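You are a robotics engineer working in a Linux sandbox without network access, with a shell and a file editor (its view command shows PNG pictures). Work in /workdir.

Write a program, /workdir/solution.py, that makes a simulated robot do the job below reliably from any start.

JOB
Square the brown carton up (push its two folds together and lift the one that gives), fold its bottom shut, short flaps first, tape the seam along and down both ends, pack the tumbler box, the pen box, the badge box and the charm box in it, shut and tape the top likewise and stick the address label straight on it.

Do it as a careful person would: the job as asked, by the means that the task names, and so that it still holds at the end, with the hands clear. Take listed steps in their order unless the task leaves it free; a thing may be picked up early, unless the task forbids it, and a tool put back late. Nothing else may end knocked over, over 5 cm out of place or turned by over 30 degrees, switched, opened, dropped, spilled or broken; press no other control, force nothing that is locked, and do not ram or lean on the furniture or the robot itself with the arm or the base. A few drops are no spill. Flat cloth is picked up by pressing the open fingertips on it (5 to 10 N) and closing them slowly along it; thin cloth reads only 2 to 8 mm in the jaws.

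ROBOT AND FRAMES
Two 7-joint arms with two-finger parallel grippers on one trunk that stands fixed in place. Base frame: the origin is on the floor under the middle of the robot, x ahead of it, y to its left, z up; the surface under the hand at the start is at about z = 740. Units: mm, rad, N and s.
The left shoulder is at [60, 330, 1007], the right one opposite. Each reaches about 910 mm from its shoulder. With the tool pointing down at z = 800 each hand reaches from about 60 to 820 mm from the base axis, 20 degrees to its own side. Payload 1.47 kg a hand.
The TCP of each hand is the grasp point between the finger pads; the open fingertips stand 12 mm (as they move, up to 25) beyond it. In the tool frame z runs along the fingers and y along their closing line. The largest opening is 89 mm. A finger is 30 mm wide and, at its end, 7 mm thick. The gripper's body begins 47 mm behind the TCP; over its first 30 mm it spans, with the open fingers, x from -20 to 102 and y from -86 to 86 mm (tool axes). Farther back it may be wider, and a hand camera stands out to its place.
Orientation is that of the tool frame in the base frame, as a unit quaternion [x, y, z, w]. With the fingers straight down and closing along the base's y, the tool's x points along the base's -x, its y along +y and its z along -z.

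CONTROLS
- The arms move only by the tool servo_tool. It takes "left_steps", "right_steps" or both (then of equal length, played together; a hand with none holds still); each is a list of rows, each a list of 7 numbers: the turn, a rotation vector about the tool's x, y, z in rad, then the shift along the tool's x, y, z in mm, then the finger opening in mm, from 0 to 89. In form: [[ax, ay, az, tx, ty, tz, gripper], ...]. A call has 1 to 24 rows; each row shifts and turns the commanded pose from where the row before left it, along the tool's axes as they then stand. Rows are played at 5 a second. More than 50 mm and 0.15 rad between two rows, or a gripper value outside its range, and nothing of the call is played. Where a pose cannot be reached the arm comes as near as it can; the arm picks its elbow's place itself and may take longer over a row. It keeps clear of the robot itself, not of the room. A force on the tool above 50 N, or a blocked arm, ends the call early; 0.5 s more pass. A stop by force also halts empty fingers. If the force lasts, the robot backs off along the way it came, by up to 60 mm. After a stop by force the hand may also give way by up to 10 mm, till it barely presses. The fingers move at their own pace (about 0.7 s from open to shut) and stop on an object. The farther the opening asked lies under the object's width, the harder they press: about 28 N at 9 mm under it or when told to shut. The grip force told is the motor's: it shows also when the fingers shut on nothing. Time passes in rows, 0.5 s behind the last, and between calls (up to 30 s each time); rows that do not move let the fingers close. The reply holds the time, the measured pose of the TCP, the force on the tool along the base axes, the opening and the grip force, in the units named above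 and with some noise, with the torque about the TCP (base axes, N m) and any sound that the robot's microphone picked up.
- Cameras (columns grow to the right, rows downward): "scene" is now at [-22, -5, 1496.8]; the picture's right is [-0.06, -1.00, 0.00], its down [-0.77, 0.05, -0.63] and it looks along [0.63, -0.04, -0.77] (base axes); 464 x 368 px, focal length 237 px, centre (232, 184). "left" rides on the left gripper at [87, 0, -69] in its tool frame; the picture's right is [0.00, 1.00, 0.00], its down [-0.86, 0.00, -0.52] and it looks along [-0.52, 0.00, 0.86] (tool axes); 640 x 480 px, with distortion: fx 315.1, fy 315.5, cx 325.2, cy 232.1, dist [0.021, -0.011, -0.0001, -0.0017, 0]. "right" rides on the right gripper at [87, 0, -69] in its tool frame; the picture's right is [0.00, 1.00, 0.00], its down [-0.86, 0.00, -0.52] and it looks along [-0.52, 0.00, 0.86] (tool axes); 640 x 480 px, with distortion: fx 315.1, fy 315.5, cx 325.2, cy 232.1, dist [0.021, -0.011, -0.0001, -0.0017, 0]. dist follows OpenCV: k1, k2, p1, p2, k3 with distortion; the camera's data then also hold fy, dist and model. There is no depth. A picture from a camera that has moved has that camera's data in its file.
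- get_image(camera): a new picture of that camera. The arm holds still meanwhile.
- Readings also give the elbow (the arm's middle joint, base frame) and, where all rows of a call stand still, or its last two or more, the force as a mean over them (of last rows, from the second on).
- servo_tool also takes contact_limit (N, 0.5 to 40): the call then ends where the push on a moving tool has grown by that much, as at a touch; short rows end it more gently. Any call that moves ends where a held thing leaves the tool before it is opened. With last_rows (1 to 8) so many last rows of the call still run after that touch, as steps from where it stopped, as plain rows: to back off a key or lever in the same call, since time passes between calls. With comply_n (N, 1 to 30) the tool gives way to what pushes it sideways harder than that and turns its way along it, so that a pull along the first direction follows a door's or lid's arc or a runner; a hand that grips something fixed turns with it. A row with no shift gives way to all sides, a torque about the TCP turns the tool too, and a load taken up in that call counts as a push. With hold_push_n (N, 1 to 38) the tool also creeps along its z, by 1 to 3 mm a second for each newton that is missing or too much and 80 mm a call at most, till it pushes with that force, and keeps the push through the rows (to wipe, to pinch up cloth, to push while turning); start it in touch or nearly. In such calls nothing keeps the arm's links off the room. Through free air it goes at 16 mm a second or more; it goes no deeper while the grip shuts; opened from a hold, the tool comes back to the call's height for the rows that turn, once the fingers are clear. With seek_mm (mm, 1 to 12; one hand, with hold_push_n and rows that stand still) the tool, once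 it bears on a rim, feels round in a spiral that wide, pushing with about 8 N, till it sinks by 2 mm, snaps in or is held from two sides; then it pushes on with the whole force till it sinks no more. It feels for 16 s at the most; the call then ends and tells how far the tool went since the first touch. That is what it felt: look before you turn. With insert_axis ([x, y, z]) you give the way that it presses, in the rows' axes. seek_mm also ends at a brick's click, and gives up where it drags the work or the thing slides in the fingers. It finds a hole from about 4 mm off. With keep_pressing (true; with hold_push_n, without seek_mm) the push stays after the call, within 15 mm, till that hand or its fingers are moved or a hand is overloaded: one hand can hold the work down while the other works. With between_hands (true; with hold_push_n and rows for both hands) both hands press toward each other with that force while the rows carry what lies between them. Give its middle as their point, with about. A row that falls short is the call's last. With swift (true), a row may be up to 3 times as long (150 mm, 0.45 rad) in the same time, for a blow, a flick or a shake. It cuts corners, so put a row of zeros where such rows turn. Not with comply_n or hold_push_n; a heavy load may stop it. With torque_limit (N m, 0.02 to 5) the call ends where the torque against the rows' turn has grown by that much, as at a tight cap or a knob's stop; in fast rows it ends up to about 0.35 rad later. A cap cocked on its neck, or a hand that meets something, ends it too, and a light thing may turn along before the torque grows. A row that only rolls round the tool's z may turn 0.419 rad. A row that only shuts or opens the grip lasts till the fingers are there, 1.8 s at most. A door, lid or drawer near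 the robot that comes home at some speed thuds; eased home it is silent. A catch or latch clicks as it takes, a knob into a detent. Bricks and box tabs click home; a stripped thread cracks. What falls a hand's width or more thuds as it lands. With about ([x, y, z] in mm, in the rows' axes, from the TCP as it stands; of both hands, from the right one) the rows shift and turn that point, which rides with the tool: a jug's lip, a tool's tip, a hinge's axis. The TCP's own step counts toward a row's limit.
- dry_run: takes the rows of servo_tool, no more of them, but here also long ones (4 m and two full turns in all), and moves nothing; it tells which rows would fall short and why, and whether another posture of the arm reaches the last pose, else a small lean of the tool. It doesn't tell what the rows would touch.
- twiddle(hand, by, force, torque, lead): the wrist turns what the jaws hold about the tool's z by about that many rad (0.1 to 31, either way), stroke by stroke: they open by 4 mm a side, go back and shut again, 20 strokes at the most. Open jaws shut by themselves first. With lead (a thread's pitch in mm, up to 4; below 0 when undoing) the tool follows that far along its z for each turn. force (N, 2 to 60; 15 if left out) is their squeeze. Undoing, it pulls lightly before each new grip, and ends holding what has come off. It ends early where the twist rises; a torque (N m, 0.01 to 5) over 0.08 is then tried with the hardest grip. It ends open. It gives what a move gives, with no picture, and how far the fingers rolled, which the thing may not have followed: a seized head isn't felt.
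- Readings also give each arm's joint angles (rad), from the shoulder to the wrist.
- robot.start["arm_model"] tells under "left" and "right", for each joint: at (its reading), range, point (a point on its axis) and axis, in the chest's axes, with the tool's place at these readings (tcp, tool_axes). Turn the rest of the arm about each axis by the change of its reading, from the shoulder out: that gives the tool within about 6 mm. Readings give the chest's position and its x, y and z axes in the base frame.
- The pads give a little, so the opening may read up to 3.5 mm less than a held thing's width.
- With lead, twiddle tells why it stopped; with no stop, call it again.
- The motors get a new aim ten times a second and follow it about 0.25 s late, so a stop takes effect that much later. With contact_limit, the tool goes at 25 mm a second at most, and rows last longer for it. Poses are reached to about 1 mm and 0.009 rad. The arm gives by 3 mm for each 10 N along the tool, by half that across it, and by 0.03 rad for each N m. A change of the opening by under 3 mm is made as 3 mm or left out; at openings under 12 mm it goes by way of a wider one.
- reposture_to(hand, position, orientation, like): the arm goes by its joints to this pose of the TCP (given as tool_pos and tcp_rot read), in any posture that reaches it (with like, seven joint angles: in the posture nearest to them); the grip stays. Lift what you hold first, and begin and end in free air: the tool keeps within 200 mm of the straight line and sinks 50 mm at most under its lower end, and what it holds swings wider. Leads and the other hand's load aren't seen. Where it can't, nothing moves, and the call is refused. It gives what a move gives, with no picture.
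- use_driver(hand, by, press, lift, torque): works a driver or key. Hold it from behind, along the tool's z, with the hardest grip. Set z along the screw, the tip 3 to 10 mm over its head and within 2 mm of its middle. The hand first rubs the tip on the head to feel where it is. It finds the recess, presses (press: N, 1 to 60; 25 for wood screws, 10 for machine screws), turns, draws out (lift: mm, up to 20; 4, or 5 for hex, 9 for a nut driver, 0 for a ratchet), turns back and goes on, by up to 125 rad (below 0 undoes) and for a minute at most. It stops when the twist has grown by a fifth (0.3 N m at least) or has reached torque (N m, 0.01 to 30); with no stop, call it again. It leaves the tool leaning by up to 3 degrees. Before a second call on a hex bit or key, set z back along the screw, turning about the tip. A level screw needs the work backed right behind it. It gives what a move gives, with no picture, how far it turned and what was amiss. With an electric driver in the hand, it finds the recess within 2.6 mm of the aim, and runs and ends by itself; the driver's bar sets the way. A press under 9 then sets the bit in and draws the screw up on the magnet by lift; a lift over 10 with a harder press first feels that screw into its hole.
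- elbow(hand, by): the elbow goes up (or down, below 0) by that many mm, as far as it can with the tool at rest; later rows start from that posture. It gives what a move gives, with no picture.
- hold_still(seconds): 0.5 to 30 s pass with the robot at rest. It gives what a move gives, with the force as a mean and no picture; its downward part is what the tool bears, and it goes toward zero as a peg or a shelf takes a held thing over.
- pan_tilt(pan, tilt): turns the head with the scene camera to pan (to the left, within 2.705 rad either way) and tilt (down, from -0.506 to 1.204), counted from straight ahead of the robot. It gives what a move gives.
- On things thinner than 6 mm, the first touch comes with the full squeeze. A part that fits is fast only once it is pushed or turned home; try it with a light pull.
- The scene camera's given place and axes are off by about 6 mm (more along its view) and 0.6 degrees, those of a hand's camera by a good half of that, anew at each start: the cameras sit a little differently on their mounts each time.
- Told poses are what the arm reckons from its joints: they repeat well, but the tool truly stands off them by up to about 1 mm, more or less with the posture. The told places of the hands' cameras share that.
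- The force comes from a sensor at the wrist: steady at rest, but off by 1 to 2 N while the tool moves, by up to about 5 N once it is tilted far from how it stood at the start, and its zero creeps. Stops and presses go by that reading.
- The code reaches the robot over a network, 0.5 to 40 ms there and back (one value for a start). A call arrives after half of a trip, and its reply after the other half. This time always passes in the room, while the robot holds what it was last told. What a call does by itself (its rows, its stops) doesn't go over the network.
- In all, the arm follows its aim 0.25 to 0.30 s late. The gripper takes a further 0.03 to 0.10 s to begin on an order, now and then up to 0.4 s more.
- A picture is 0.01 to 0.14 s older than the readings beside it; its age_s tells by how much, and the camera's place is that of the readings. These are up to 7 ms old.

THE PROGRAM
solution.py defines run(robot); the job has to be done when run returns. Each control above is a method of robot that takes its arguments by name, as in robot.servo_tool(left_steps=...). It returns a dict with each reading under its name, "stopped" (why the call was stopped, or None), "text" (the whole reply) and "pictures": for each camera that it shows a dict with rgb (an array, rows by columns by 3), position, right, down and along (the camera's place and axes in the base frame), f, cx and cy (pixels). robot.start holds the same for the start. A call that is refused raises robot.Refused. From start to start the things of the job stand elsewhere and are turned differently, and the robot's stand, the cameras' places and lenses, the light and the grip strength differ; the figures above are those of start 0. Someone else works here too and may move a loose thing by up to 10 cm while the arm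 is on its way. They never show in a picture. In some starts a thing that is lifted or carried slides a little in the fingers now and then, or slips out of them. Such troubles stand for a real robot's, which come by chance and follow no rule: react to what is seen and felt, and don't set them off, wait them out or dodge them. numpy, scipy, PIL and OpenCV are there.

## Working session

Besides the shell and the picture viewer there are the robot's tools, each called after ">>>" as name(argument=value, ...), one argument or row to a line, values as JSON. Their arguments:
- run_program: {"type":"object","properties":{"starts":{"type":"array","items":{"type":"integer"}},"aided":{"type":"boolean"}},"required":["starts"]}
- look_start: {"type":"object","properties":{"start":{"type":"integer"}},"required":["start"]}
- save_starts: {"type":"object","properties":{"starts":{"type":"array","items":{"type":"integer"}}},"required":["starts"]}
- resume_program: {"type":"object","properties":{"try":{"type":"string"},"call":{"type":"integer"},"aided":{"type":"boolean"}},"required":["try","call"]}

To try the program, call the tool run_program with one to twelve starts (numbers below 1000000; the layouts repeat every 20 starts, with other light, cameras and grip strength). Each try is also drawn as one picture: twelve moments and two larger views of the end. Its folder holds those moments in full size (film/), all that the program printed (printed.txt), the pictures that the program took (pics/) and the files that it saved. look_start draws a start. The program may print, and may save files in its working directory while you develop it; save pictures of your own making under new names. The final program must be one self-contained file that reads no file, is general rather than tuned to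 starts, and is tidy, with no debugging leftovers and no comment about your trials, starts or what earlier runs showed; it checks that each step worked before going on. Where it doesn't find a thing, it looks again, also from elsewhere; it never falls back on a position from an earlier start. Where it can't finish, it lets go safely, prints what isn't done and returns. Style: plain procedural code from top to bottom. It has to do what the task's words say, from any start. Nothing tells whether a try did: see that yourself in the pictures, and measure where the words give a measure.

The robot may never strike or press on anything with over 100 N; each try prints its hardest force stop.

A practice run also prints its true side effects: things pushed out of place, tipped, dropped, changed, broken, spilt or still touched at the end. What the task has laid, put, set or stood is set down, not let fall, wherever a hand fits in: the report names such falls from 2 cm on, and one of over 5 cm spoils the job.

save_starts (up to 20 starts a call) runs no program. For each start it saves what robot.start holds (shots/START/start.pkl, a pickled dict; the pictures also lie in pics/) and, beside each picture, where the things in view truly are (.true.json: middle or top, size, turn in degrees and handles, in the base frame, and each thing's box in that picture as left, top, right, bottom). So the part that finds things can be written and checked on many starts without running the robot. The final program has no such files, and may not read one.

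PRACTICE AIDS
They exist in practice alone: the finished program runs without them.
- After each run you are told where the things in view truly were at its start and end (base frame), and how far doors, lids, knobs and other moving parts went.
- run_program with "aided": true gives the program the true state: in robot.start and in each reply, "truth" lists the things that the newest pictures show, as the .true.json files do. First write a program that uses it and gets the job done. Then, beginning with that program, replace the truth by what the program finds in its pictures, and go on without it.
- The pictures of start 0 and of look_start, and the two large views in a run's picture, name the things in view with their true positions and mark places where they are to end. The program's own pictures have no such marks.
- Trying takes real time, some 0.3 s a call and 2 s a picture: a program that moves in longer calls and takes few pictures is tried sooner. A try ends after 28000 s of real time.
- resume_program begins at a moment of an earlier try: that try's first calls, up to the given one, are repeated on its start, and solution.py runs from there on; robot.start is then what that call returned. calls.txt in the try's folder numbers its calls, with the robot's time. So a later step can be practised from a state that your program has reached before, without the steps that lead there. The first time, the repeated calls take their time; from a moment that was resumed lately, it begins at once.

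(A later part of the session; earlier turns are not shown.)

```bash
cd /workdir/src; cat p4_boxes.py p6_tape.py
```

```text
# ---------------------------------------------------------------- carrying boxes

def grip_on(box, grasp, wider=0):
    """A grasp is the camera's side from the box's heading, the lean and the shift toward that side."""
    side, lean, shift = grasp
    toward = heading(box['turn'] + side)
    axes = frame(-Z * cos(lean) - toward * sin(lean), toward)
    width = box['size'][int(side % 180 == 0)]
    tips = box['at'] + shift * toward + (max(4, box['size'][2] - 32) + 15 * abs(sin(lean))) * Z
    return opened(tips_at(tips, axes, width), min(89, width + wider))


def over(pose, height=110):
    return shifted(pose, -height * pose[1][:, 2])


def grasps_of(box):
    for side in (0, 180, 90, 270):
        length, width = box['size'][:2] if side % 180 == 0 else box['size'][1::-1]
        if width < 75:
            for shift in (0, -30, 30, -55, 55) if length > 100 else (0,):
                for lean in (0, -15, 15, -30, -42):
                    yield side, lean, shift


def grip_room(hand, name, box, grasp):
    """The clearance of a grasp from all other things, or 0 if it is beyond the arm."""
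    pose = grip_on(box, grasp, 22)
    if not 300 < max(stretch(hand, pose), stretch(hand, over(pose))) < 700:
        return 0
    return clearance([over(pose, height) for height in (0, 25, 50, 80, 110)], others(name))


def grip_path(box, grasp):
    return [over(grip_on(box, grasp, 22)), grip_on(box, grasp, 22)]


def packing_grasps(name, box):
    """In the carton the camera has to point inward, and the hand has to lean away from the end wall."""
    lean, shift = {'tumbler box': (0, 0), 'pen box': (0, -35)}.get(name, (15, 0))
    sides = (0, 180, 90, 270) if box['size'][0] == box['size'][1] else (0, 180)
    grasps = [(side, lean, shift) for side in sides if grip_room('right', name, box, (side, lean, shift)) > 7]
    return sorted(grasps, key=lambda grasp: abs(wrap(box['turn'] + grasp[0] + 15)))


def is_free(name, goal):
    body, (near, left) = points_of(goal), state['table']
    return body[:, 0].min() > near + 20 and body[:, 1].max() < left - 20 and gaps(body, others(name)).min() > 25


def plan_move(name):
    """A hand, a grasp and a free place outside the room for the work, within the right hand's reach if possible."""
    box, (near, left) = things[name], state['table']
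    options = [(grip_room(hand, name, box, grasp), hand, grasp) for hand in HANDS for grasp in grasps_of(box)]
    options = sorted((option for option in options if option[0] > 5),
                     key=lambda option: abs(option[2][1]) / 10 + abs(option[2][2]) / 20 - min(option[0], 15))
    goals = [block((x, y), turn, box['size']) for x in np.arange(near + 60, near + 430, 30)
             for y in np.arange(-150, left - 60, 30) for turn in range(0, 180, 30)]
    goals.sort(key=lambda goal: abs(np.linalg.norm((goal['at'] - shoulder('right'))[:2]) - 560))
    fallback = None
    for goal in goals if options else []:
        if not is_free(name, goal) or gaps(state['work room'], [goal]).min() < 20:
            continue
        handy = packing_grasps(name, goal)
        for _, hand, grasp in options[:12] if handy or not fallback else []:
            if (grip_room(hand, name, goal, grasp) > 10 and reachable(hand, grip_path(box, grasp))
                    and reachable(hand, grip_path(goal, grasp))):
                fallback = hand, grasp, goal
                if handy:
                    return fallback
                break
    return fallback


def plan_slide(name):
    """A hand and the path of its fingertips, on top of a box that cannot be gripped, to a place where it can."""
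    box = things[name]
    room = min(8, gaps(points_of(box), others(name)).min() - 1)
    for shift in [distance * heading(toward) for distance in (40, 80, 120, 160, 200) for toward in range(60, 301, 15)]:
        goal = dict(box, at=box['at'] + shift)
        if (not is_free(name, goal) or gaps(points_of(box) + np.linspace(0, shift, 9)[:, None], others(name)).min() < room
                or max(grip_room(hand, name, goal, grasp) for hand in HANDS for grasp in grasps_of(goal)) < 18):
            continue
        options = []
        for hand, lean, aside, camera in itertools.product(HANDS, (15, 30, 45), (0, -35, 35), (0, 90, -90)):
            outward = bearing(box['at'] - shoulder(hand)) + aside
            axes = frame(heading(outward) * sin(lean) - Z * cos(lean), heading(outward + camera))
            first = tips_on(box['at'] + box['size'][2] * Z, Z, axes, 0)
            path = [shifted(first, 30 * Z), first, shifted(first, shift)]
            if max(stretch(hand, pose) for pose in path) < 700:
                options.append((clearance(filled_in(path), others(name)), hand, path))
        for room_for_hand, hand, path in sorted(options, key=lambda option: -min(option[0], 25))[:4]:
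            if room_for_hand > 6 and reachable(hand, path):
                return hand, path
    raise RuntimeError('the %s cannot be reached or has no free place' % name)


def seize(hand, name, grasp, onward):
    """Takes a box after a last look at it. False if it was not there or did not stay in the jaws."""
    box = things[name]
    make_way(hand, grip_on(box, grasp), *onward)
    insist(travel(hand, *grip_path(box, grasp)))
    found = spot(picture(hand), name)
    if not found or found['form'] != box['form'] or np.linalg.norm(found['at'] - box['at']) > 15:
        return False
    period = 90 if box['size'][0] == box['size'][1] else 180
    if found['clear']:
        box.update(at=found['at'], turn=box['turn'] + wrap(found['turn'] - box['turn'], period))
    grip, width = grip_on(box, grasp, 22), grip_on(box, grasp)[2]
    if not (go(hand, over(grip), over(grip, 25 + box['size'][2] / 2), step=25) or go(hand, grip, contact_limit=8)):
        set_jaws(hand, width - 9)
        grip = opened(grip, width - 9)
        if holds(hand, width) and not go(hand, over(grip, 20), step=7) and not go(hand, over(grip)) and holds(hand, width):
            state['load'][hand] = (points_of(things.pop(name)) - grip[0]) @ grip[1]
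            return True
    set_jaws(hand, min(89, width + 22))
    back_off(hand, over(aim(hand)))
    return False


def holds(hand, width):
    return abs(reading(hand, 'width') + 1 - width) < 5 and reading(hand, 'finger_force') > 8


def set_down(hand, pose, opening):
    """Lowers what the hand holds till it stands, and lets go. Gives how far above the pose that was."""
    if not go(hand, shifted(pose, 12 * Z), contact_limit=5):
        go(hand, shifted(pose, -6 * Z), step=1.5, contact_limit=4)
    height = measured(hand)[0][2] - pose[0][2]
    set_jaws(hand, opening)
    state['load'][hand] = ()
    return height


def carry(name, hand, grasp, goal, entry):
    """Carries a box to a place, which it comes down to from the height entry. False if it was lost on the way."""
    width = grip_on(goal, grasp)[2]
    place = grip_on(goal, grasp, -9)
    above = shifted(place, (entry - goal['at'][2]) * Z)
    if not seize(hand, name, grasp, [above]):
        return False
    arrived = not travel(hand, above, place) and holds(hand, width)
    if arrived:
        set_down(hand, place, min(89, width + 9))
        back_off(hand, opened(shifted(above, 40 * Z), aim(hand)[2]))
    elif holds(hand, width):
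        raise RuntimeError('the way of the %s was blocked' % name)
    state['load'][hand] = ()
    things[name] = dict(goal, form=0)
    return arrived


def move_aside(name):
    plan = plan_move(name)
    if plan:
        carry(name, *plan, TABLE + 70)
    else:
        hand, (above, first, last) = plan_slide(name)
        make_way(hand, first, last)
        insist(travel(hand, above, first, last))
        bear_down(hand, first, 7)
        go(hand, shifted(aim(hand), last[0] - first[0]), step=8)
        back_off(hand, shifted(aim(hand), 30 * Z))
        things[name]['at'] = things[name]['at'] + last[0] - first[0]
    find(name)


def clear_work_room(points):
    """Moves the boxes that stand in the room which the next steps need."""
    state['work room'] = points[points[:, 2] < TABLE + 90]
    for _ in range(10):
        in_the_way = [name for name in BOXES if name in things and gaps(state['work room'], [things[name]]).min() < 8]
        if not in_the_way:
            return
        move_aside(in_the_way[0])
    raise RuntimeError('the boxes could not be moved out of the way')


# ---------------------------------------------------------------- packing

def in_carton(along, across, height):
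    """A point from the carton's middle: along its seam, across it away from the robot, and at a height."""
    carton = things['carton']
    return point(carton['at'] + along * heading(carton['turn']) + across * heading(carton['turn'] - 90), height)


def push_to_near_wall():
    """Slides the tumbler box from the middle of the carton to its near wall, which makes room for the others."""
    along, across = heading(things['carton']['turn']), heading(things['carton']['turn'] - 90)
    path = [tips_at(in_carton(15, place, height), frame(-Z * cos(tilt) + across * sin(tilt), -along), 0)
            for place, height, tilt in ((52, 960, 20), (52, 810, 20), (52, 785, 20), (42, 782, 14), (34, 778, 6),
                                        (26, 772, 0), (15, 770, -5), (0, 770, -8), (-17, 770, -8), (-8, 775, -4), (0, 980, 0))]
    insist(travel('right', *path))
    if not go('right', path[1], step=15) and not go('right', path[2], contact_limit=6):
        go('right', *path[3:-2], step=5, contact_limit=10)
        back_off('right', path[-2])
    back_off('right', shifted(aim('right'), (1005 - aim('right')[0][2]) * Z))


def inside(name):
    """Whether a box shows within the carton's walls, seen from above."""
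    view = look('right', in_carton(0, 0, TABLE + 187), 260)
    floor = np.array([[in_carton(along, across, TABLE + 40) for along in range(-120, 121, 4)] for across in range(-84, 85, 4)])
    return 16 * sample(view, coloured(view, name), floor).sum() > 500


def pack(name, along, across, height):
    for _ in range(8):
        box = things[name]
        if box['size'][2] > 60:
            raise RuntimeError('the %s stands on end' % name)
        grasp = next((grasp for grasp in packing_grasps(name, box) if reachable('right', grip_path(box, grasp))), None)
        if grasp is None:
            move_aside(name)
            continue
        goal = dict(box, at=in_carton(along, across, height), turn=things['carton']['turn'] - 180 - grasp[0])
        carry(name, 'right', grasp, goal, TABLE + 220)
        if inside(name):
            return things.pop(name)
        things[name] = box
        find(name)
    raise RuntimeError('the %s could not be packed' % name)


def pack_boxes():
    floor = TABLE + 7
    state['work room'] = points_of(dict(things['carton'], size=things['carton']['size'] + 20))
    pack('tumbler box', 15, -4, floor)
    push_to_near_wall()
    pack('pen box', -32, 14, floor)
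    badge = pack('badge box', 82, 14, floor)
    pack('charm box', 72, 14, floor + badge['size'][2])


# ---------------------------------------------------------------- taping

GUN_TILT = 30       # between the fingers and the normal of the gun's side
ROLLER = 11         # its radius
PUSH = 9            # on the roller


def gun_pose(roller, ahead, up):
    """The hand on the gun's handle, from the roller's place, the way that the gun points, and the side of its roll."""
    side = np.cross(ahead, up)
    return roller - 187 * ahead + 33.5 * up + side, frame(ahead * sin(GUN_TILT) - side * cos(GUN_TILT), ahead), 0


def resting_gun_pose():
    gun = things['gun']
    ahead, up = heading(gun['turn']), heading(gun['turn'] + 90)
    return gun_pose(gun['at'] + 141.5 * ahead - 50.5 * up + 31.5 * Z, ahead, up)


def carrying_pose():
    """The gun still on its side, high up to the right of the carton."""
    return gun_pose(np.array([640, -600, 1020]), X, Y)


def taping_pose(along, height, angle):
    """The roller at a place over the seam, with the gun at an angle to the seam."""
    seam = heading(things['carton']['turn'])
    ahead, up = -seam * cos(angle) - Z * sin(angle), Z * cos(angle) - seam * sin(angle)
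    return gun_pose(in_carton(along, 0, height) + state['gun slack'] * ahead, ahead, up)


def taping_stages(top):
    """The roller's way up the first end, along the seam and down the other end: place, height, gun angle, face's slope."""
    half = LENGTH / 2
    stages = ([(-half, top - depth, 84, 180) for depth in (55, 45, 30, 15)] + [(-half, top, 84, slope) for slope in (180, 150, 120, 90)]
              + [(along, top, np.interp(along, [0, 105], [84, 45]), 90) for along in range(-105, 106, 21)]
              + [(half, top, 45, slope) for slope in (90, 60, 30, 0)] + [(half, top - depth, 45, 0) for depth in (15, 30, 45, 55)])
    return [(along + ROLLER * cos(slope), height + ROLLER * sin(slope), angle, slope) for along, height, angle, slope in stages]


def take_gun(onward):
    """Grips the gun by its handle and lifts it; gives the pose in which it lay."""
    for _ in range(4):
        find('gun')
        rest = resting_gun_pose()
        ready = opened(over(rest), 56)
        insist(travel('right', ready, rest, raised('right', rest, 1000), carrying_pose(), *onward))
        found = spot(picture('right'), 'gun')
        if not found or np.linalg.norm(found['at'] - things['gun']['at']) > 20:
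            continue
        if not (go('right', opened(over(rest, 40), 56), step=25) or go('right', opened(rest, 56), contact_limit=8)):
            set_jaws('right', 0)
            if holds('right', 23) and not go('right', shifted(rest, 30 * Z), step=8) and holds('right', 23):
                state['gun rest'] = rest, things.pop('gun')
                state['load']['right'] = (np.vstack([*map(points_of, parts_of('gun', state['gun rest'][1]))]) - rest[0]) @ rest[1]
                return
        set_jaws('right', 56)
        back_off('right', ready)
    raise RuntimeError('the tape gun could not be picked up')


def put_gun_back():
    rest, gun = state.pop('gun rest')
    insist(travel('right', carrying_pose(), raised('right', rest, 1000), rest)
           or go('right', raised('right', rest, 1000), shifted(rest, 40 * Z), step=30))
    set_down('right', rest, 56)
    things['gun'] = gun
    back_off('right', over(aim('right')))


def bridge_flaps(top):
    """The left fingertips press both long flaps shut, one on each side of the seam."""
    seam = heading(things['carton']['turn'])
    path = [tips_on(in_carton(70, 0, top + height), Z, pitched(seam, pitch), 76)
            for height, pitch in ((85, 60), (0, 60), (-5, 48), (-8, 35))]
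    insist(travel('left', *path))
    insist(go('left', *path[1:], step=7, twist=4))
    if bear_down('left', shifted(path[-1], 8 * Z), 17) > 7:
        raise RuntimeError('the flaps do not lie flat')


def hold_beside_seam(top):
    """The left fingertips leave the seam to the gun and hold the carton down by its far flap."""
    pose = tips_on(in_carton(75, 66, top), Z, pitched(heading(things['carton']['turn'] - 40), 35), 0)
    back_off('left', shifted(aim('left'), 35 * Z))
    insist(go('left', opened(shifted(pose, 35 * Z), 76), shifted(pose, 25 * Z)))
    bear_down('left', pose, 22)


def roll(stages, tare, extra):
    """Rolls through the stages, pressing on the carton; extra is the depth beyond what the arm's give explains."""
    seam = heading(things['carton']['turn'])
    state['sounds'].clear()
    for along, height, angle, slope in stages:
        normal, up = seam * cos(slope) + Z * sin(slope), Z * cos(angle) - seam * sin(angle)
        give = 0.6 * normal + 1.1 * (normal @ up) * up       # mm per N
        for _ in range(4):
            insist(go('right', shifted(taping_pose(along, height, angle), -PUSH * give - extra * normal), step=6, twist=3))
            missing = PUSH - (force('right') - tare) @ normal
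            extra = np.clip(extra + 0.7 * missing * (give @ normal), -10, 12)
            if missing < 1.5:
                break
    if not any('rip' in sound for sound in state['sounds']):
        raise RuntimeError('no tape came off the gun')
    return extra


def run_tape(top):
    stages = taping_stages(top)
    along, height, angle, _ = stages[0]
    insist(go('right', raised('right', aim('right'), 1000), carrying_pose(), step=30))
    insist(travel('right', taping_pose(-160, top + 45, angle), taping_pose(-90, top + 45, angle), taping_pose(along - 30, top + 45, angle), *[taping_pose(*stage[:3]) for stage in stages]))
    wait(0.5)
    tare = force('right')
    for lower in np.arange(22, -4, -1.5):       # a light touch tells how far the roller stands from the grip
        insist(go('right', taping_pose(-90, top + lower, angle)))
        felt = force('right')[2] - tare[2]
        if felt > 1.5:
            break
    state['gun slack'] = ROLLER - lower - 0.6 * felt
    insist(go('right', taping_pose(-90, top + 40, angle), taping_pose(along - 30, top + 40, angle), taping_pose(along - 30, height, angle),
              taping_pose(along - 8, height, angle), step=25))
    halfway = next(index for index, stage in enumerate(stages) if stage[0] > 0)
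    roll(stages[:5], tare, 0)
    extra = roll(stages[5:halfway], tare, 0)
    hold_beside_seam(top)
    roll(stages[halfway:-5], tare, extra)
    roll(stages[-5:], tare, 0)
    along, height, angle, _ = stages[-1]
    back_off('right', taping_pose(along + 15, height, angle), taping_pose(along + 70, height + 10, angle),
             taping_pose(along + 70, top + 70, angle), taping_pose(0, top + 80, 70), taping_pose(-160, top + 80, 84))


def tape_seam(top):
    state['gun slack'] = 0
    make_way('left', (in_carton(0, 0, top),))
    bridge_flaps(top)
    things['carton']['size'][2] = top - TABLE
    take_gun([taping_pose(-160, top + 45, 84)] + [taping_pose(*stage[:3]) for stage in taping_stages(top)])
    run_tape(top)
    put_gun_back()
    back_off('left', shifted(aim('left'), 100 * Z))
    state['carton forms'] = [solid((LENGTH, WIDTH, top - TABLE))]
    find_carton()
```

```bash
cd /workdir/src; cat p5_carton.py p7_label.py p8_run.py d0_debug.py
```

```text
# ---------------------------------------------------------------- squaring the carton up

STAND_TURN, WORK_TURN = 92, 120
INVERTED, UPRIGHT = TABLE + 188.5, TABLE + 105.5       # the shut upper face, standing on the top flaps and on the bottom


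def fixed_things():
    return others('carton', *BOXES)


def erecting_pose(carton, hand, angle, squeeze, sink=0):
    """The left fingertips push the fold that stays down; the right ones lift the other fold, then pull its corner over."""
    along = heading(carton['turn'])
    lean = np.clip(angle - 25, 0, 48) if hand == 'left' else np.clip((angle - 20) * 0.6, 0, 38)
    axes = frame(-Z * cos(lean) - along * sin(lean), heading(carton['turn'] - 90))
    inward = -SIDE[hand] * (along * cos(lean) - Z * sin(lean))
    fold = 208 - 170 * (1 - cos(min(angle, 90)))
    if hand == 'left':
        height = 2.4 + 14 * sin(lean)
        bulge = (3.5 - max(0, height - 3.5) * cos(angle)) / sin(angle) if angle > 25 else 0
        return carton['at'] + (fold - squeeze + bulge) * along + height * Z - 7 * inward - 25 * axes[:, 2], axes, 0
    corner = (fold - 240 - 170 * cos(angle) - 3.5 * sin(angle) + squeeze) * along + (5 + 170 * sin(angle) - sink) * Z
    return carton['at'] + corner - 12 * inward - 15.5 * axes[:, 2], axes, 0


def erecting_path(carton, hand):
    path = [erecting_pose(carton, hand, angle, 0) for angle in (2, 30, 60, 90) + (110, 130) * (hand == 'right')]
    first = erecting_pose(carton, hand, 2, -10)
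    return [shifted(first, 50 * Z), first] + path


def squeeze_pose(hand, place, turn, roll, pitch, half):
    """The open fingertips bear on an end wall, half from the place; roll is about the line between the hands."""
    outward = SIDE[hand] * heading(turn)
    up = spin(heading(turn), roll) @ Z
    axes = frame(-outward * cos(pitch) - up * sin(pitch), up)
    return place + half * outward - 22.5 * axes[:, 2] + 12 * np.sign(pitch) * (up - axes[:, 0]), axes, 45


def air_place():
    return point(state['work place'] + [-35, 10, 0], TABLE + 215)


def standing_stages(place, turn):
    """A quarter turn that stands the lying tube on its top flaps; it is gripped 29.5 mm off its middle."""
    goal = point(state['work place'] + 29.5 * heading(STAND_TURN - 90) - 20 * X, TABLE + 136)
    return ([(point(place, TABLE + height), turn, -40, 25) for height in (118, 190)]
            + [(air_place(), STAND_TURN, roll, 25) for roll in (-40, -10, 20, 50)]
            + [(goal + height * Z, STAND_TURN, 50, 25) for height in (60, 0)])


def swivelling_stages(place, turn):
    """Turns the standing carton to the heading in which both arms can work on it."""
    return [(point(at, TABLE + height), toward, 0, 35) for at, height, toward in (
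        (place, 136, turn), (place, 166, turn), (state['work place'], 166, WORK_TURN), (state['work place'], 136, WORK_TURN))]


def flipping_stages(place, turn):
    """A half turn from the top flaps onto the taped bottom."""
    goal = point(state['work place'], TABLE + 73)
    return ([(point(place, TABLE + height), turn, 180, -35) for height in (116, 166)]
            + [(air_place(), 100, roll, np.interp(roll, [0, 40, 140, 180], [35, 20, -20, -35])) for roll in range(180, -1, -10)]
            + [(goal + height * Z, WORK_TURN, 0, 35) for height in (80, 0)])


def room_at_work_place():
    """Points that the carton and the hands take up low over the table at the work place."""
    place = state['work place']
    flip = flipping_stages(place, WORK_TURN)
    ends = [flip[0], flip[-1], standing_stages(place, WORK_TURN)[-1]]
    hands = swept([squeeze_pose(hand, *stage, half) for hand in HANDS for stage in ends for half in (115, 150)])
    return np.vstack([hands, points_of(block(place, WORK_TURN, (LENGTH + 20, WIDTH + 20, 187))),
                      points_of(block(place - 20 * X, STAND_TURN, (LENGTH + 20, WIDTH + 20, 187))),
                      points_of(block(air_place(), 100, (LENGTH, 160, 30))) + 35 * Z])


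def choose_work_place():
    costs = {}
    for x in range(470, 571, 10):
        for y in range(-260, -149, 10):
            state['work place'] = point((x, y), TABLE)
            room = gaps(room_at_work_place(), fixed_things()).min()
            too_far = stretch('right', squeeze_pose('right', point((x, y), INVERTED + 50), WORK_TURN, 0, 42, 150)) - 690
            costs[x, y] = np.hypot(x - 505, y + 230) + 10 * max(0, 25 - room, too_far, state['table'][0] + 125 - x)
    state['work place'] = point(min(costs, key=costs.get), TABLE)


def tube_of(carton):
    return carton['at'] - 85 * heading(carton['turn'])


def room_for_erecting(carton):
    grips = [squeeze_pose(hand, *standing_stages(tube_of(carton), carton['turn'])[0], half) for hand in HANDS for half in (115, 150)]
    return swept(filled_in(erecting_path(carton, 'left')) + filled_in(erecting_path(carton, 'right')) + grips)


def can_erect(carton):
    stages = standing_stages(tube_of(carton), carton['turn'])
    return (gaps(room_for_erecting(carton), fixed_things()).min() > 3
            and all(on_table(erecting_pose(carton, hand, 2, 0)[0], 20) and reachable(hand, erecting_path(carton, hand))
                    and reachable(hand, [squeeze_pose(hand, *stage, 115) for stage in stages]) for hand in HANDS))


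def dragging_paths(way):
    """For each hand, the poses of fingertips that press on the flat carton all the way, as far apart as can be."""
    choices = {hand: [] for hand in HANDS}
    for hand in HANDS:
        for local in [np.array([a, b, 8]) for a in range(-180, 181, 60) for b in range(-110, 111, 55)]:
            places = [stage['at'] + spin(Z, stage['turn']) @ local for stage in way]
            side = unit(point(np.mean(places, axis=0) - shoulder(hand), 0))
            path = [tips_on(place, Z, frame(-Z + 0.45 * side, side), 0) for place in places]
            if (all(on_table(place, 25) and stretch(hand, pose) < 670 for place, pose in zip(places, path))
                    and clearance(path, fixed_things()) > 15):
                choices[hand].append(path)
    pairs = [(min(a[0][1] - b[0][1] for a, b in zip(left, right)), left, right) for left in choices['left'] for right in choices['right']]
    pairs = [pair for pair in pairs if pair[0] > 150]
    best = max(pairs, key=lambda pair: np.linalg.norm(pair[1][0][0] - pair[2][0][0]), default=None)
    return best and dict(zip(HANDS, best[1:]))


def plan_drag(carton):
    """The shortest slide and turn to a place where the carton can be squared up, else a part of that turn."""
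    near = state['table'][0]
    turns = sorted({carton['turn'] + np.clip(wrap(turn - carton['turn']), -70, 70) for turn in range(70, 121, 10)})
    goals = [block((x, y), turn, FLAT) for x in np.arange(near + 130, near + 280, 20) for y in range(-360, -139, 20) for turn in turns]
    goals.sort(key=lambda goal: np.linalg.norm(goal['at'] - carton['at']) + 2 * abs(goal['turn'] - carton['turn']))
    room = min(15, gaps(points_of(carton), fixed_things()).min() - 1)
    for goal in goals:
        way = [block(carton['at'] + share * (goal['at'] - carton['at']), carton['turn'] + share * (goal['turn'] - carton['turn']), FLAT)
               for share in np.linspace(0, 1, 9)]
        if gaps(np.vstack([points_of(stage) for stage in way]), fixed_things()).min() < room:
            continue
        paths = dragging_paths(way)
        if paths and (abs(goal['turn'] - 95) > 30 or all(can_erect(dict(goal, turn=goal['turn'] + more)) for more in (8, -8))):
            return way, paths
    raise RuntimeError('the flat carton cannot be brought within reach of both hands')


def line_up_carton():
    """Clears the room for the work, and drags the flat carton round if it lies badly for the two hands."""
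    for _ in range(6):
        carton = things['carton']
        if can_erect(carton):
            clear_work_room(np.vstack([room_at_work_place(), room_for_erecting(carton), points_of(carton)]))
            return
        way, paths = plan_drag(carton)
        clear_work_room(np.vstack([room_at_work_place(), room_for_erecting(way[-1]), *map(points_of, way)]))
        for hand in HANDS:
            insist(travel(hand, shifted(paths[hand][0], 30 * Z), *paths[hand]))
        for hand in HANDS:
            bear_down(hand, paths[hand][0], 13)
        move({hand: [shifted(pose, aim(hand)[0] - paths[hand][0][0]) for pose in paths[hand]] for hand in HANDS}, step=10)
        for hand in HANDS:
            back_off(hand, shifted(aim(hand), 100 * Z))
        find_flat_carton()
    raise RuntimeError('the flat carton could not be lined up')


def lying_form(angle):
    """The tube on its long wall, with its short walls raised by that angle."""
    shift = -170 * cos(angle) * X
    bottom = cuboid((LENGTH, 272, 0)) - shift / 2
    return (LENGTH + abs(shift[0]), 272, WIDTH), [(np.vstack([bottom, bottom + shift + WIDTH * sin(angle) * Z]), 1)]


def raise_fold(carton):
    """Pushes the two folds together and lifts the right one; False if it did not come up."""
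    def pose_of(hand, *stage):
        return erecting_pose(carton, hand, *stage)
    for hand in HANDS:
        insist(travel(hand, *erecting_path(carton, hand)))
    stopped = (both(pose_of, (2, -10), contact_limit=10)
               or both(pose_of, (2, 8), (2.5, 16), (3.5, 16), (5, 15), (7, 13), (10, 10), (14, 7), (20, 5), step=4))
    if not stopped and force('right') @ heading(carton['turn']) < -2.5:
        return not both(pose_of, *[(angle, 4 if angle < 70 else 3) for angle in range(30, 91, 10)], step=12)
    for hand in HANDS:
        back_off(hand, shifted(aim(hand), 20 * SIDE[hand] * heading(carton['turn'])), shifted(aim(hand), 120 * Z))
    return False


def square_up():
    for _ in range(4):
        line_up_carton()
        carton = things['carton']
        find_flat_carton()
        if np.linalg.norm(things['carton']['at'] - carton['at']) < 15:
            carton = things['carton']
            if raise_fold(carton):
                break
            find_flat_carton()
    else:
        raise RuntimeError('the carton did not open')
    along = heading(carton['turn'])
    things['carton'] = block(tube_of(carton), carton['turn'], (LENGTH, 272, WIDTH))
    go('right', erecting_pose(carton, 'right', 90, 3, 3))
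    back_off('left', shifted(aim('left'), 10 * along + 25 * Z), shifted(aim('left'), 110 * along + 200 * Z))
    go('right', *[erecting_pose(carton, 'right', angle, 1, 3) for angle in (100, 110, 120, 129)], step=10)
    wait(15)       # the creases take a set while they are bent past square
    go('right', *[erecting_pose(carton, 'right', angle, -2, -2) for angle in range(120, 69, -10)], step=12)
    back_off('right', shifted(aim('right'), 60 * Z - 50 * along))
    angles = (90, 80, 100, 68, 50, 10)
    state['carton forms'] = [lying_form(angle) for angle in angles]
    find('carton')
    things['carton']['turn'] = 90 + wrap(things['carton']['turn'] - 90, 180)
    if angles[things['carton']['form']] < 60:
        raise RuntimeError('the carton did not stay square')


def turn_carton(stages, form):
    """Squeezes the carton between both hands, carries it through the stages and sets it down."""
    def pose_of(hand, stage, half=115, height=0):
        return shifted(squeeze_pose(hand, *stage, half), height * Z)
    bring_both(pose_of, (stages[0], 150, 15), *[(stage,) for stage in stages], (stages[-1], 150, 15))
    insist(both(pose_of, (stages[0], 140)) or both(pose_of, (stages[0],), step=4))
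    state['carton held'] = min(SIDE[hand] * force(hand) @ heading(stages[0][1]) for hand in HANDS) > 7
    if not state['carton held']:
        raise RuntimeError('the hands found no hold on the carton')
    insist(both(pose_of, *[(stage,) for stage in stages[1:-1]], (stages[-1], 115, 18), step=20, twist=5))
    both(pose_of, (stages[-1], 115, -4), step=2, contact_limit=4)
    release_carton()
    state['carton forms'] = [form]
    things['carton'] = block(*stages[-1][:2], form[0])


def release_carton():
    line = unit(point(aim('left')[0] - aim('right')[0], 0))
    for distance, step in ((14, 3), (22, 20)):
        move({hand: [shifted(aim(hand), distance * SIDE[hand] * line)] for hand in HANDS}, step=step)
    state['carton held'] = False


def find_carton():
    find('carton')
    things['carton']['turn'] = WORK_TURN + wrap(things['carton']['turn'] - WORK_TURN, 180)


def stand_carton():
    size = (LENGTH, WIDTH, 271)
    open_tube = size, [(cuboid(size), 1), (cuboid((LENGTH - 7, WIDTH - 7, 0)), 0)]
    turn_carton(standing_stages(things['carton']['at'], things['carton']['turn']), open_tube)
    turn_carton(swivelling_stages(state['work place'] - 20 * X, STAND_TURN), open_tube)
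    find_carton()
    true_up_camera()


def flip_carton():
    turn_carton(flipping_stages(things['carton']['at'], things['carton']['turn']), solid((LENGTH, WIDTH, 188)))
    find_carton()


# ---------------------------------------------------------------- folding the flaps

def pitched(outward, pitch):
    """Tool axes for a hand that comes from outward, pointing down by pitch, with its camera up."""
    return frame(-outward * cos(pitch) - Z * sin(pitch), Z * cos(pitch) - outward * sin(pitch))


def fold_short_flaps(top):
    """Both hands bend the short flaps past level and hold them there, so that they stay low."""
    def pose_of(hand, angle, gap=0):
        outward = SIDE[hand] * heading(things['carton']['turn'])
        along, normal = Z * cos(angle) - outward * sin(angle), outward * cos(angle) + Z * sin(angle)
        place = in_carton(121.7 * SIDE[hand], 0, top - 5.5) + 55 * along + (1.75 + gap) * normal
        return tips_on(place, normal, pitched(outward, np.interp(angle, [0, 90, 135], [42, 50, 62])), 50)
    bring_both(pose_of, (0, 25), (0,), (45,), (90,), (110,))
    stopped = both(pose_of, (0, 5)) or both(pose_of, *[(angle,) for angle in range(10, 91, 10)], step=12)
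    down = not stopped and all(force(hand)[2] < 14 for hand in HANDS)
    if down:
        both(pose_of, (100,), (110,), step=5, contact_limit=8)
        wait(12)
    both(pose_of, *[(angle, 3) for angle in range(100, 49, -10)], step=12)
    both(pose_of, (40, 100))
    if not down:
        raise RuntimeError('the short flaps would not go down')


def edge_pose(hand, top, angle, lift=0):
    """The fingertips bear on the free edge of a long flap: the left ones on the near flap, the right ones on the far one."""
    along, across = heading(things['carton']['turn']), heading(things['carton']['turn'] - 90)
    place, lean = (90, -0.5) if hand == 'left' else (-40, 0.2)
    depth = np.interp(angle, [0, 3, 8, 20, 30, 45, 60, 90], [2.5, 5, 7, 7, 5, 3.2, 2.5, 2])
    edge = in_carton(place, -SIDE[hand] * (86.7 - 85 * sin(angle) + 1.75 * cos(angle)), top - 1.8 + 85 * cos(angle) + 1.75 * sin(angle))
    return tips_on(edge + (lift - depth) * Z, Z, frame(-Z + lean * along, across), 0)


def fold_long_flaps(top):
    """While the right hand keeps the short flaps down, the left folds the near flap; then the right folds the far one."""
    angles = (0, 3, 8, 14, 20, 30, 45, 60, 75, 90)
    paths = {hand: [edge_pose(hand, top, 0, 15)] + [edge_pose(hand, top, angle) for angle in angles] for hand in HANDS}
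    keep_down = [(in_carton(0, 35, top + height), frame(-Z, heading(things['carton']['turn'] - 90)), 89) for height in (125, 50, 1.5)]
    insist(travel('right', *keep_down, keep_down[0], *paths['right']))
    insist(travel('left', *paths['left']))
    insist(go('right', keep_down[1]) or go('right', keep_down[2], step=8))
    for hand in HANDS:
        insist(go(hand, *paths[hand], step=6))
        if force(hand)[2] > 15:
            raise RuntimeError('a long flap would not go down')
        if hand == 'left':
            back_off('right', keep_down[0], edge_pose('right', top, 0, 25))
        wait(5)
        back_off(hand, *[edge_pose(hand, top, angle, 6) for angle in (80, 65, 50, 40)], edge_pose(hand, top, 40, 70))


def fold_flaps(top):
    fold_short_flaps(top)
    fold_long_flaps(top)
    height = top - TABLE
    flaps = [np.vstack([cuboid((240, 0, 0), (0, 87 * side), height), cuboid((240, 0, 0), (0, 20 * side), height + 52)]) for side in (-1, 1)]
    state['carton forms'] = [((LENGTH, WIDTH, height + 60), [(part, 1) for part in [cuboid((LENGTH, WIDTH, height - 2))] + flaps])]
    find_carton()


# ---------------------------------------------------------------- the label

def pinch_pose(tips, pointing, pitch, camera_side, opening):
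    """The jaws one above the other, with the fingers pointing that way and down by pitch."""
    axes = frame(heading(pointing) * cos(pitch) - Z * sin(pitch), heading(pointing + 90 * camera_side))
    return tips - 25 * axes[:, 2], axes, opening


def laying_pose(camera_side, height, pitch, back=0, opening=0):
    return pinch_pose(in_carton(42 + back, 41, UPRIGHT + height), things['carton']['turn'] - 180, pitch, camera_side, opening)


def take_label():
    """Pinches the end of the label that stands out over its block; gives the side on which the camera then is."""
    for _ in range(4):
        find('label block')
        stand = things['label block']
        pointing = wrap(stand['turn'], 180)
        end = stand['at'] + 90 * Z - 42 * heading(pointing)
        paths = {side: [pinch_pose(end - back * heading(pointing), pointing, 0, side, 24) for back in (50, 0)] for side in (-1, 1)}
        sides = [side for side in paths if clearance(paths[side], others('label block')) > 10 and reachable('left', paths[side])]
        if not sides:
            break
        ready, pinch = paths[sides[0]]
        insist(travel('left', ready, pinch))
        if go('left', pinch, step=10, contact_limit=6):
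            back_off('left', ready)
            continue
        set_jaws('left', 0)
        go('left', opened(shifted(pinch, 50 * Z), 0), step=5)
        state['load']['left'] = np.array([[x, y, 125] for x in (-38, 38) for y in (-50, 50)])
        return sides[0]
    raise RuntimeError('the label could not be taken')


def label_on_carton():
    """Where the label lies on the carton, seen from above, or None."""
    view = look('right', in_carton(0, 0, UPRIGHT), 280)
    found = match(view, 'label', [[(cuboid((*LABEL, 0), foot=UPRIGHT - TABLE), 1)]], in_carton(0, 41, TABLE), [things['carton']['turn']])
    return found


def stick_label():
    side = take_label()
    make_way('left', laying_pose(side, 100, 38))
    insist(travel('left', laying_pose(side, 100, 38), laying_pose(side, 16, 38), laying_pose(side, 16, 42, 50)))
    insist(go('left', laying_pose(side, 16, 38), step=8))
    go('left', laying_pose(side, 17, 42, 0, 10))
    go('left', laying_pose(side, 17, 42, 50, 10), step=5)
    state['load']['left'] = ()
    back_off('left', shifted(aim('left'), 80 * Z))
    seam = heading(things['carton']['turn'])
    for along in (0, -24, -46, 24, 46):
        pose = tips_on(in_carton(along, 41, UPRIGHT), Z, pitched(seam, 65), 42)
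        insist(travel('left', shifted(pose, 12 * Z), pose))
        bear_down('left', shifted(pose, -3 * Z), 8)
        back_off('left', shifted(pose, 12 * Z))
    label_on_carton()


# ---------------------------------------------------------------- the job

def let_go():
    """Sets down whatever is still held and takes both hands away."""
    if state.get('carton held'):
        move({hand: [shifted(aim(hand), (TABLE + 60 - aim(hand)[0][2]) * Z)] for hand in HANDS}, contact_limit=5)
        release_carton()
    if 'gun rest' in state:
        back_off('right', shifted(aim('right'), 60 * Z))
        put_gun_back()
    for hand in HANDS:
        if len(state['load'][hand]):
            set_down(hand, shifted(aim(hand), (TABLE + 20 - aim(hand)[0][2]) * Z), min(89, reading(hand, 'width') + 12))
        back_off(hand, raised(hand, aim(hand), 1020))
        park(hand)


def run(robot):
    begin(robot)
    steps = [('finding the things', survey), ('choosing a place to work', choose_work_place),
             ('squaring the carton up', square_up), ('standing it on its top flaps', stand_carton),
             ('folding the bottom', fold_flaps, INVERTED), ('taping the bottom', tape_seam, INVERTED),
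             ('turning the carton over', flip_carton), ('packing the boxes', pack_boxes),
             ('folding the top', fold_flaps, UPRIGHT), ('taping the top', tape_seam, UPRIGHT),
             ('sticking the label on', stick_label)]
    try:
        while steps:
            steps[0][1](*steps[0][2:])
            steps.pop(0)
        print('The carton is packed, taped and labelled.')
    except (RuntimeError, robot.Refused) as trouble:
        print('Stopped: %s. Not done: %s.' % (trouble, ', '.join(step[0] for step in steps)))
    try:
        let_go()
    except (RuntimeError, robot.Refused) as trouble:
        print('The hands could not be parked: %s.' % trouble)


# ---------------------------------------------------------------- development only
import json, time, sys, traceback
np.set_printoptions(precision=1, suppress=True, linewidth=200)
LOG = open('log.txt', 'w')
TRUE = {}
def log(*a):
    print('%.0f' % state['readings'].get('clock', 0), *a, file=LOG, flush=True)
def save(camera, name):
    c = state['robot'].get_image(camera=camera)['pictures'][camera]
    cv2.imwrite(name + '.png', c['rgb'][..., ::-1])
    json.dump({k: (v.tolist() if hasattr(v, 'tolist') else v) for k, v in c.items() if k != 'rgb'}, open(name + '.json', 'w'))
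_move, _change_posture, _spot, _picture = move, change_posture, spot, picture
def caller():
    f = sys._getframe(2); names = []
    while f and len(names) < 2:
        if f.f_code.co_name not in ('go', 'move', '<lambda>', 'both', 'wrapped', '<listcomp>'): names.append(f.f_code.co_name)
        f = f.f_back
    return '<'.join(names)
def move(paths, *a, **k):
    r = _move(paths, *a, **k)
    log(caller(), *['%s %s F%s w%.0f' % (h[0], measured(h)[0].round().astype(int), force(h), reading(h, 'width')) for h in paths], state['sounds'][-1].strip()[:40], ('STOP ' + r[:110]) if r else '')
    if r and 'short' in r: log('   joints', [reading(h, 'joint angles').round(2).tolist() for h in paths], [p[-1][0] for p in paths.values()], state['readings']['text'].split('head pan')[-1][20:250].strip())
    return r
def change_posture(hand, path):
    q = reading(hand, 'joint angles'); r = _change_posture(hand, path); log('POSTURE', hand, q, reading(hand, 'joint angles'), r or ''); return r
COUNT = [0]
def picture(camera):
    robot = state['robot']
    class Spy:
        def get_image(self, camera):
            r = robot.get_image(camera=camera); c = r['pictures'][camera]; COUNT[0] += 1; name = 'v%02d' % COUNT[0]
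            cv2.imwrite(name + '.png', c['rgb'][..., ::-1])
            json.dump(dict({k: (v.tolist() if hasattr(v, 'tolist') else v) for k, v in c.items() if k != 'rgb'}, camera=camera, white=state['white'][camera].tolist()), open(name + '.json', 'w'))
            TRUE.clear(); TRUE.update({t['name'].replace('brown carton ', ''): t for t in r.get('truth', [])})
            return r
    state['robot'] = Spy()
    try: return _picture(camera)
    finally: state['robot'] = robot
def spot(view, name):
    f = _spot(view, name); t = TRUE.get({'gun': 'blue tape gun'}.get(name, name)); s = ''
    if t and 'centre' in t: s = 'true %s %s' % (t['centre'], t['yaw'])
    if name == 'carton' and 'left wall' in TRUE and 'right wall' in TRUE and 'brown carton' in TRUE:
        s = 'true %s %s ' % ((np.array(TRUE['left wall']['centre']) + TRUE['right wall']['centre']) / 2, TRUE['brown carton']['yaw'] + 180) + ' '.join('%s=%.0f' % (''.join(w[0] if w != 'back' else 'k' for w in n.split()), t['now']) for n, t in sorted(TRUE.items()) if 'now' in t)
    log('SPOT v%02d' % COUNT[0], name, f and '%s %.1f form %d %s' % (f['at'][:2], f['turn'], f['form'], 'clear' if f['clear'] else 'UNCLEAR'), s)
    return f
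def traced(f):
    def wrapped(*a, **k):
        log('==', f.__name__, *[x for x in a if isinstance(x, (str, int, float, tuple)) and len(str(x)) < 40])
        try: r = f(*a, **k)
        except Exception as e: log('RAISED', f.__name__, repr(e)[:200]); raise
        if isinstance(r, (bool, np.bool_, float)): log('   ->', f.__name__, r if isinstance(r, (bool, np.bool_)) else round(r, 1))
        if f.__name__ in KEEP: dump(f.__name__)
        return r
    return wrapped
KEEP = ('survey', 'choose_work_place', 'square_up', 'stand_carton', 'fold_flaps', 'tape_seam', 'flip_carton', 'pack_boxes', 'pack', 'stick_label')
def dump(name):
    wait(0.5)
    d = {k: v for k, v in state.items() if k not in ('robot', 'readings', 'sounds', 'work room', 'fixtures')}
    import pickle; pickle.dump((d, things, state['fixtures']), open('at%04.0f_%s.pkl' % (state['readings']['clock'], name), 'wb'))
for n in KEEP + ('plan_drag', 'raise_fold', 'turn_carton', 'true_up_camera', 'fold_short_flaps', 'fold_long_flaps', 'bridge_flaps', 'take_gun', 'run_tape', 'put_gun_back', 'hold_beside_seam', 'move_aside', 'carry', 'seize', 'set_down', 'bear_down', 'inside', 'push_to_near_wall', 'take_label', 'let_go'):
    globals()[n] = traced(globals()[n])
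```

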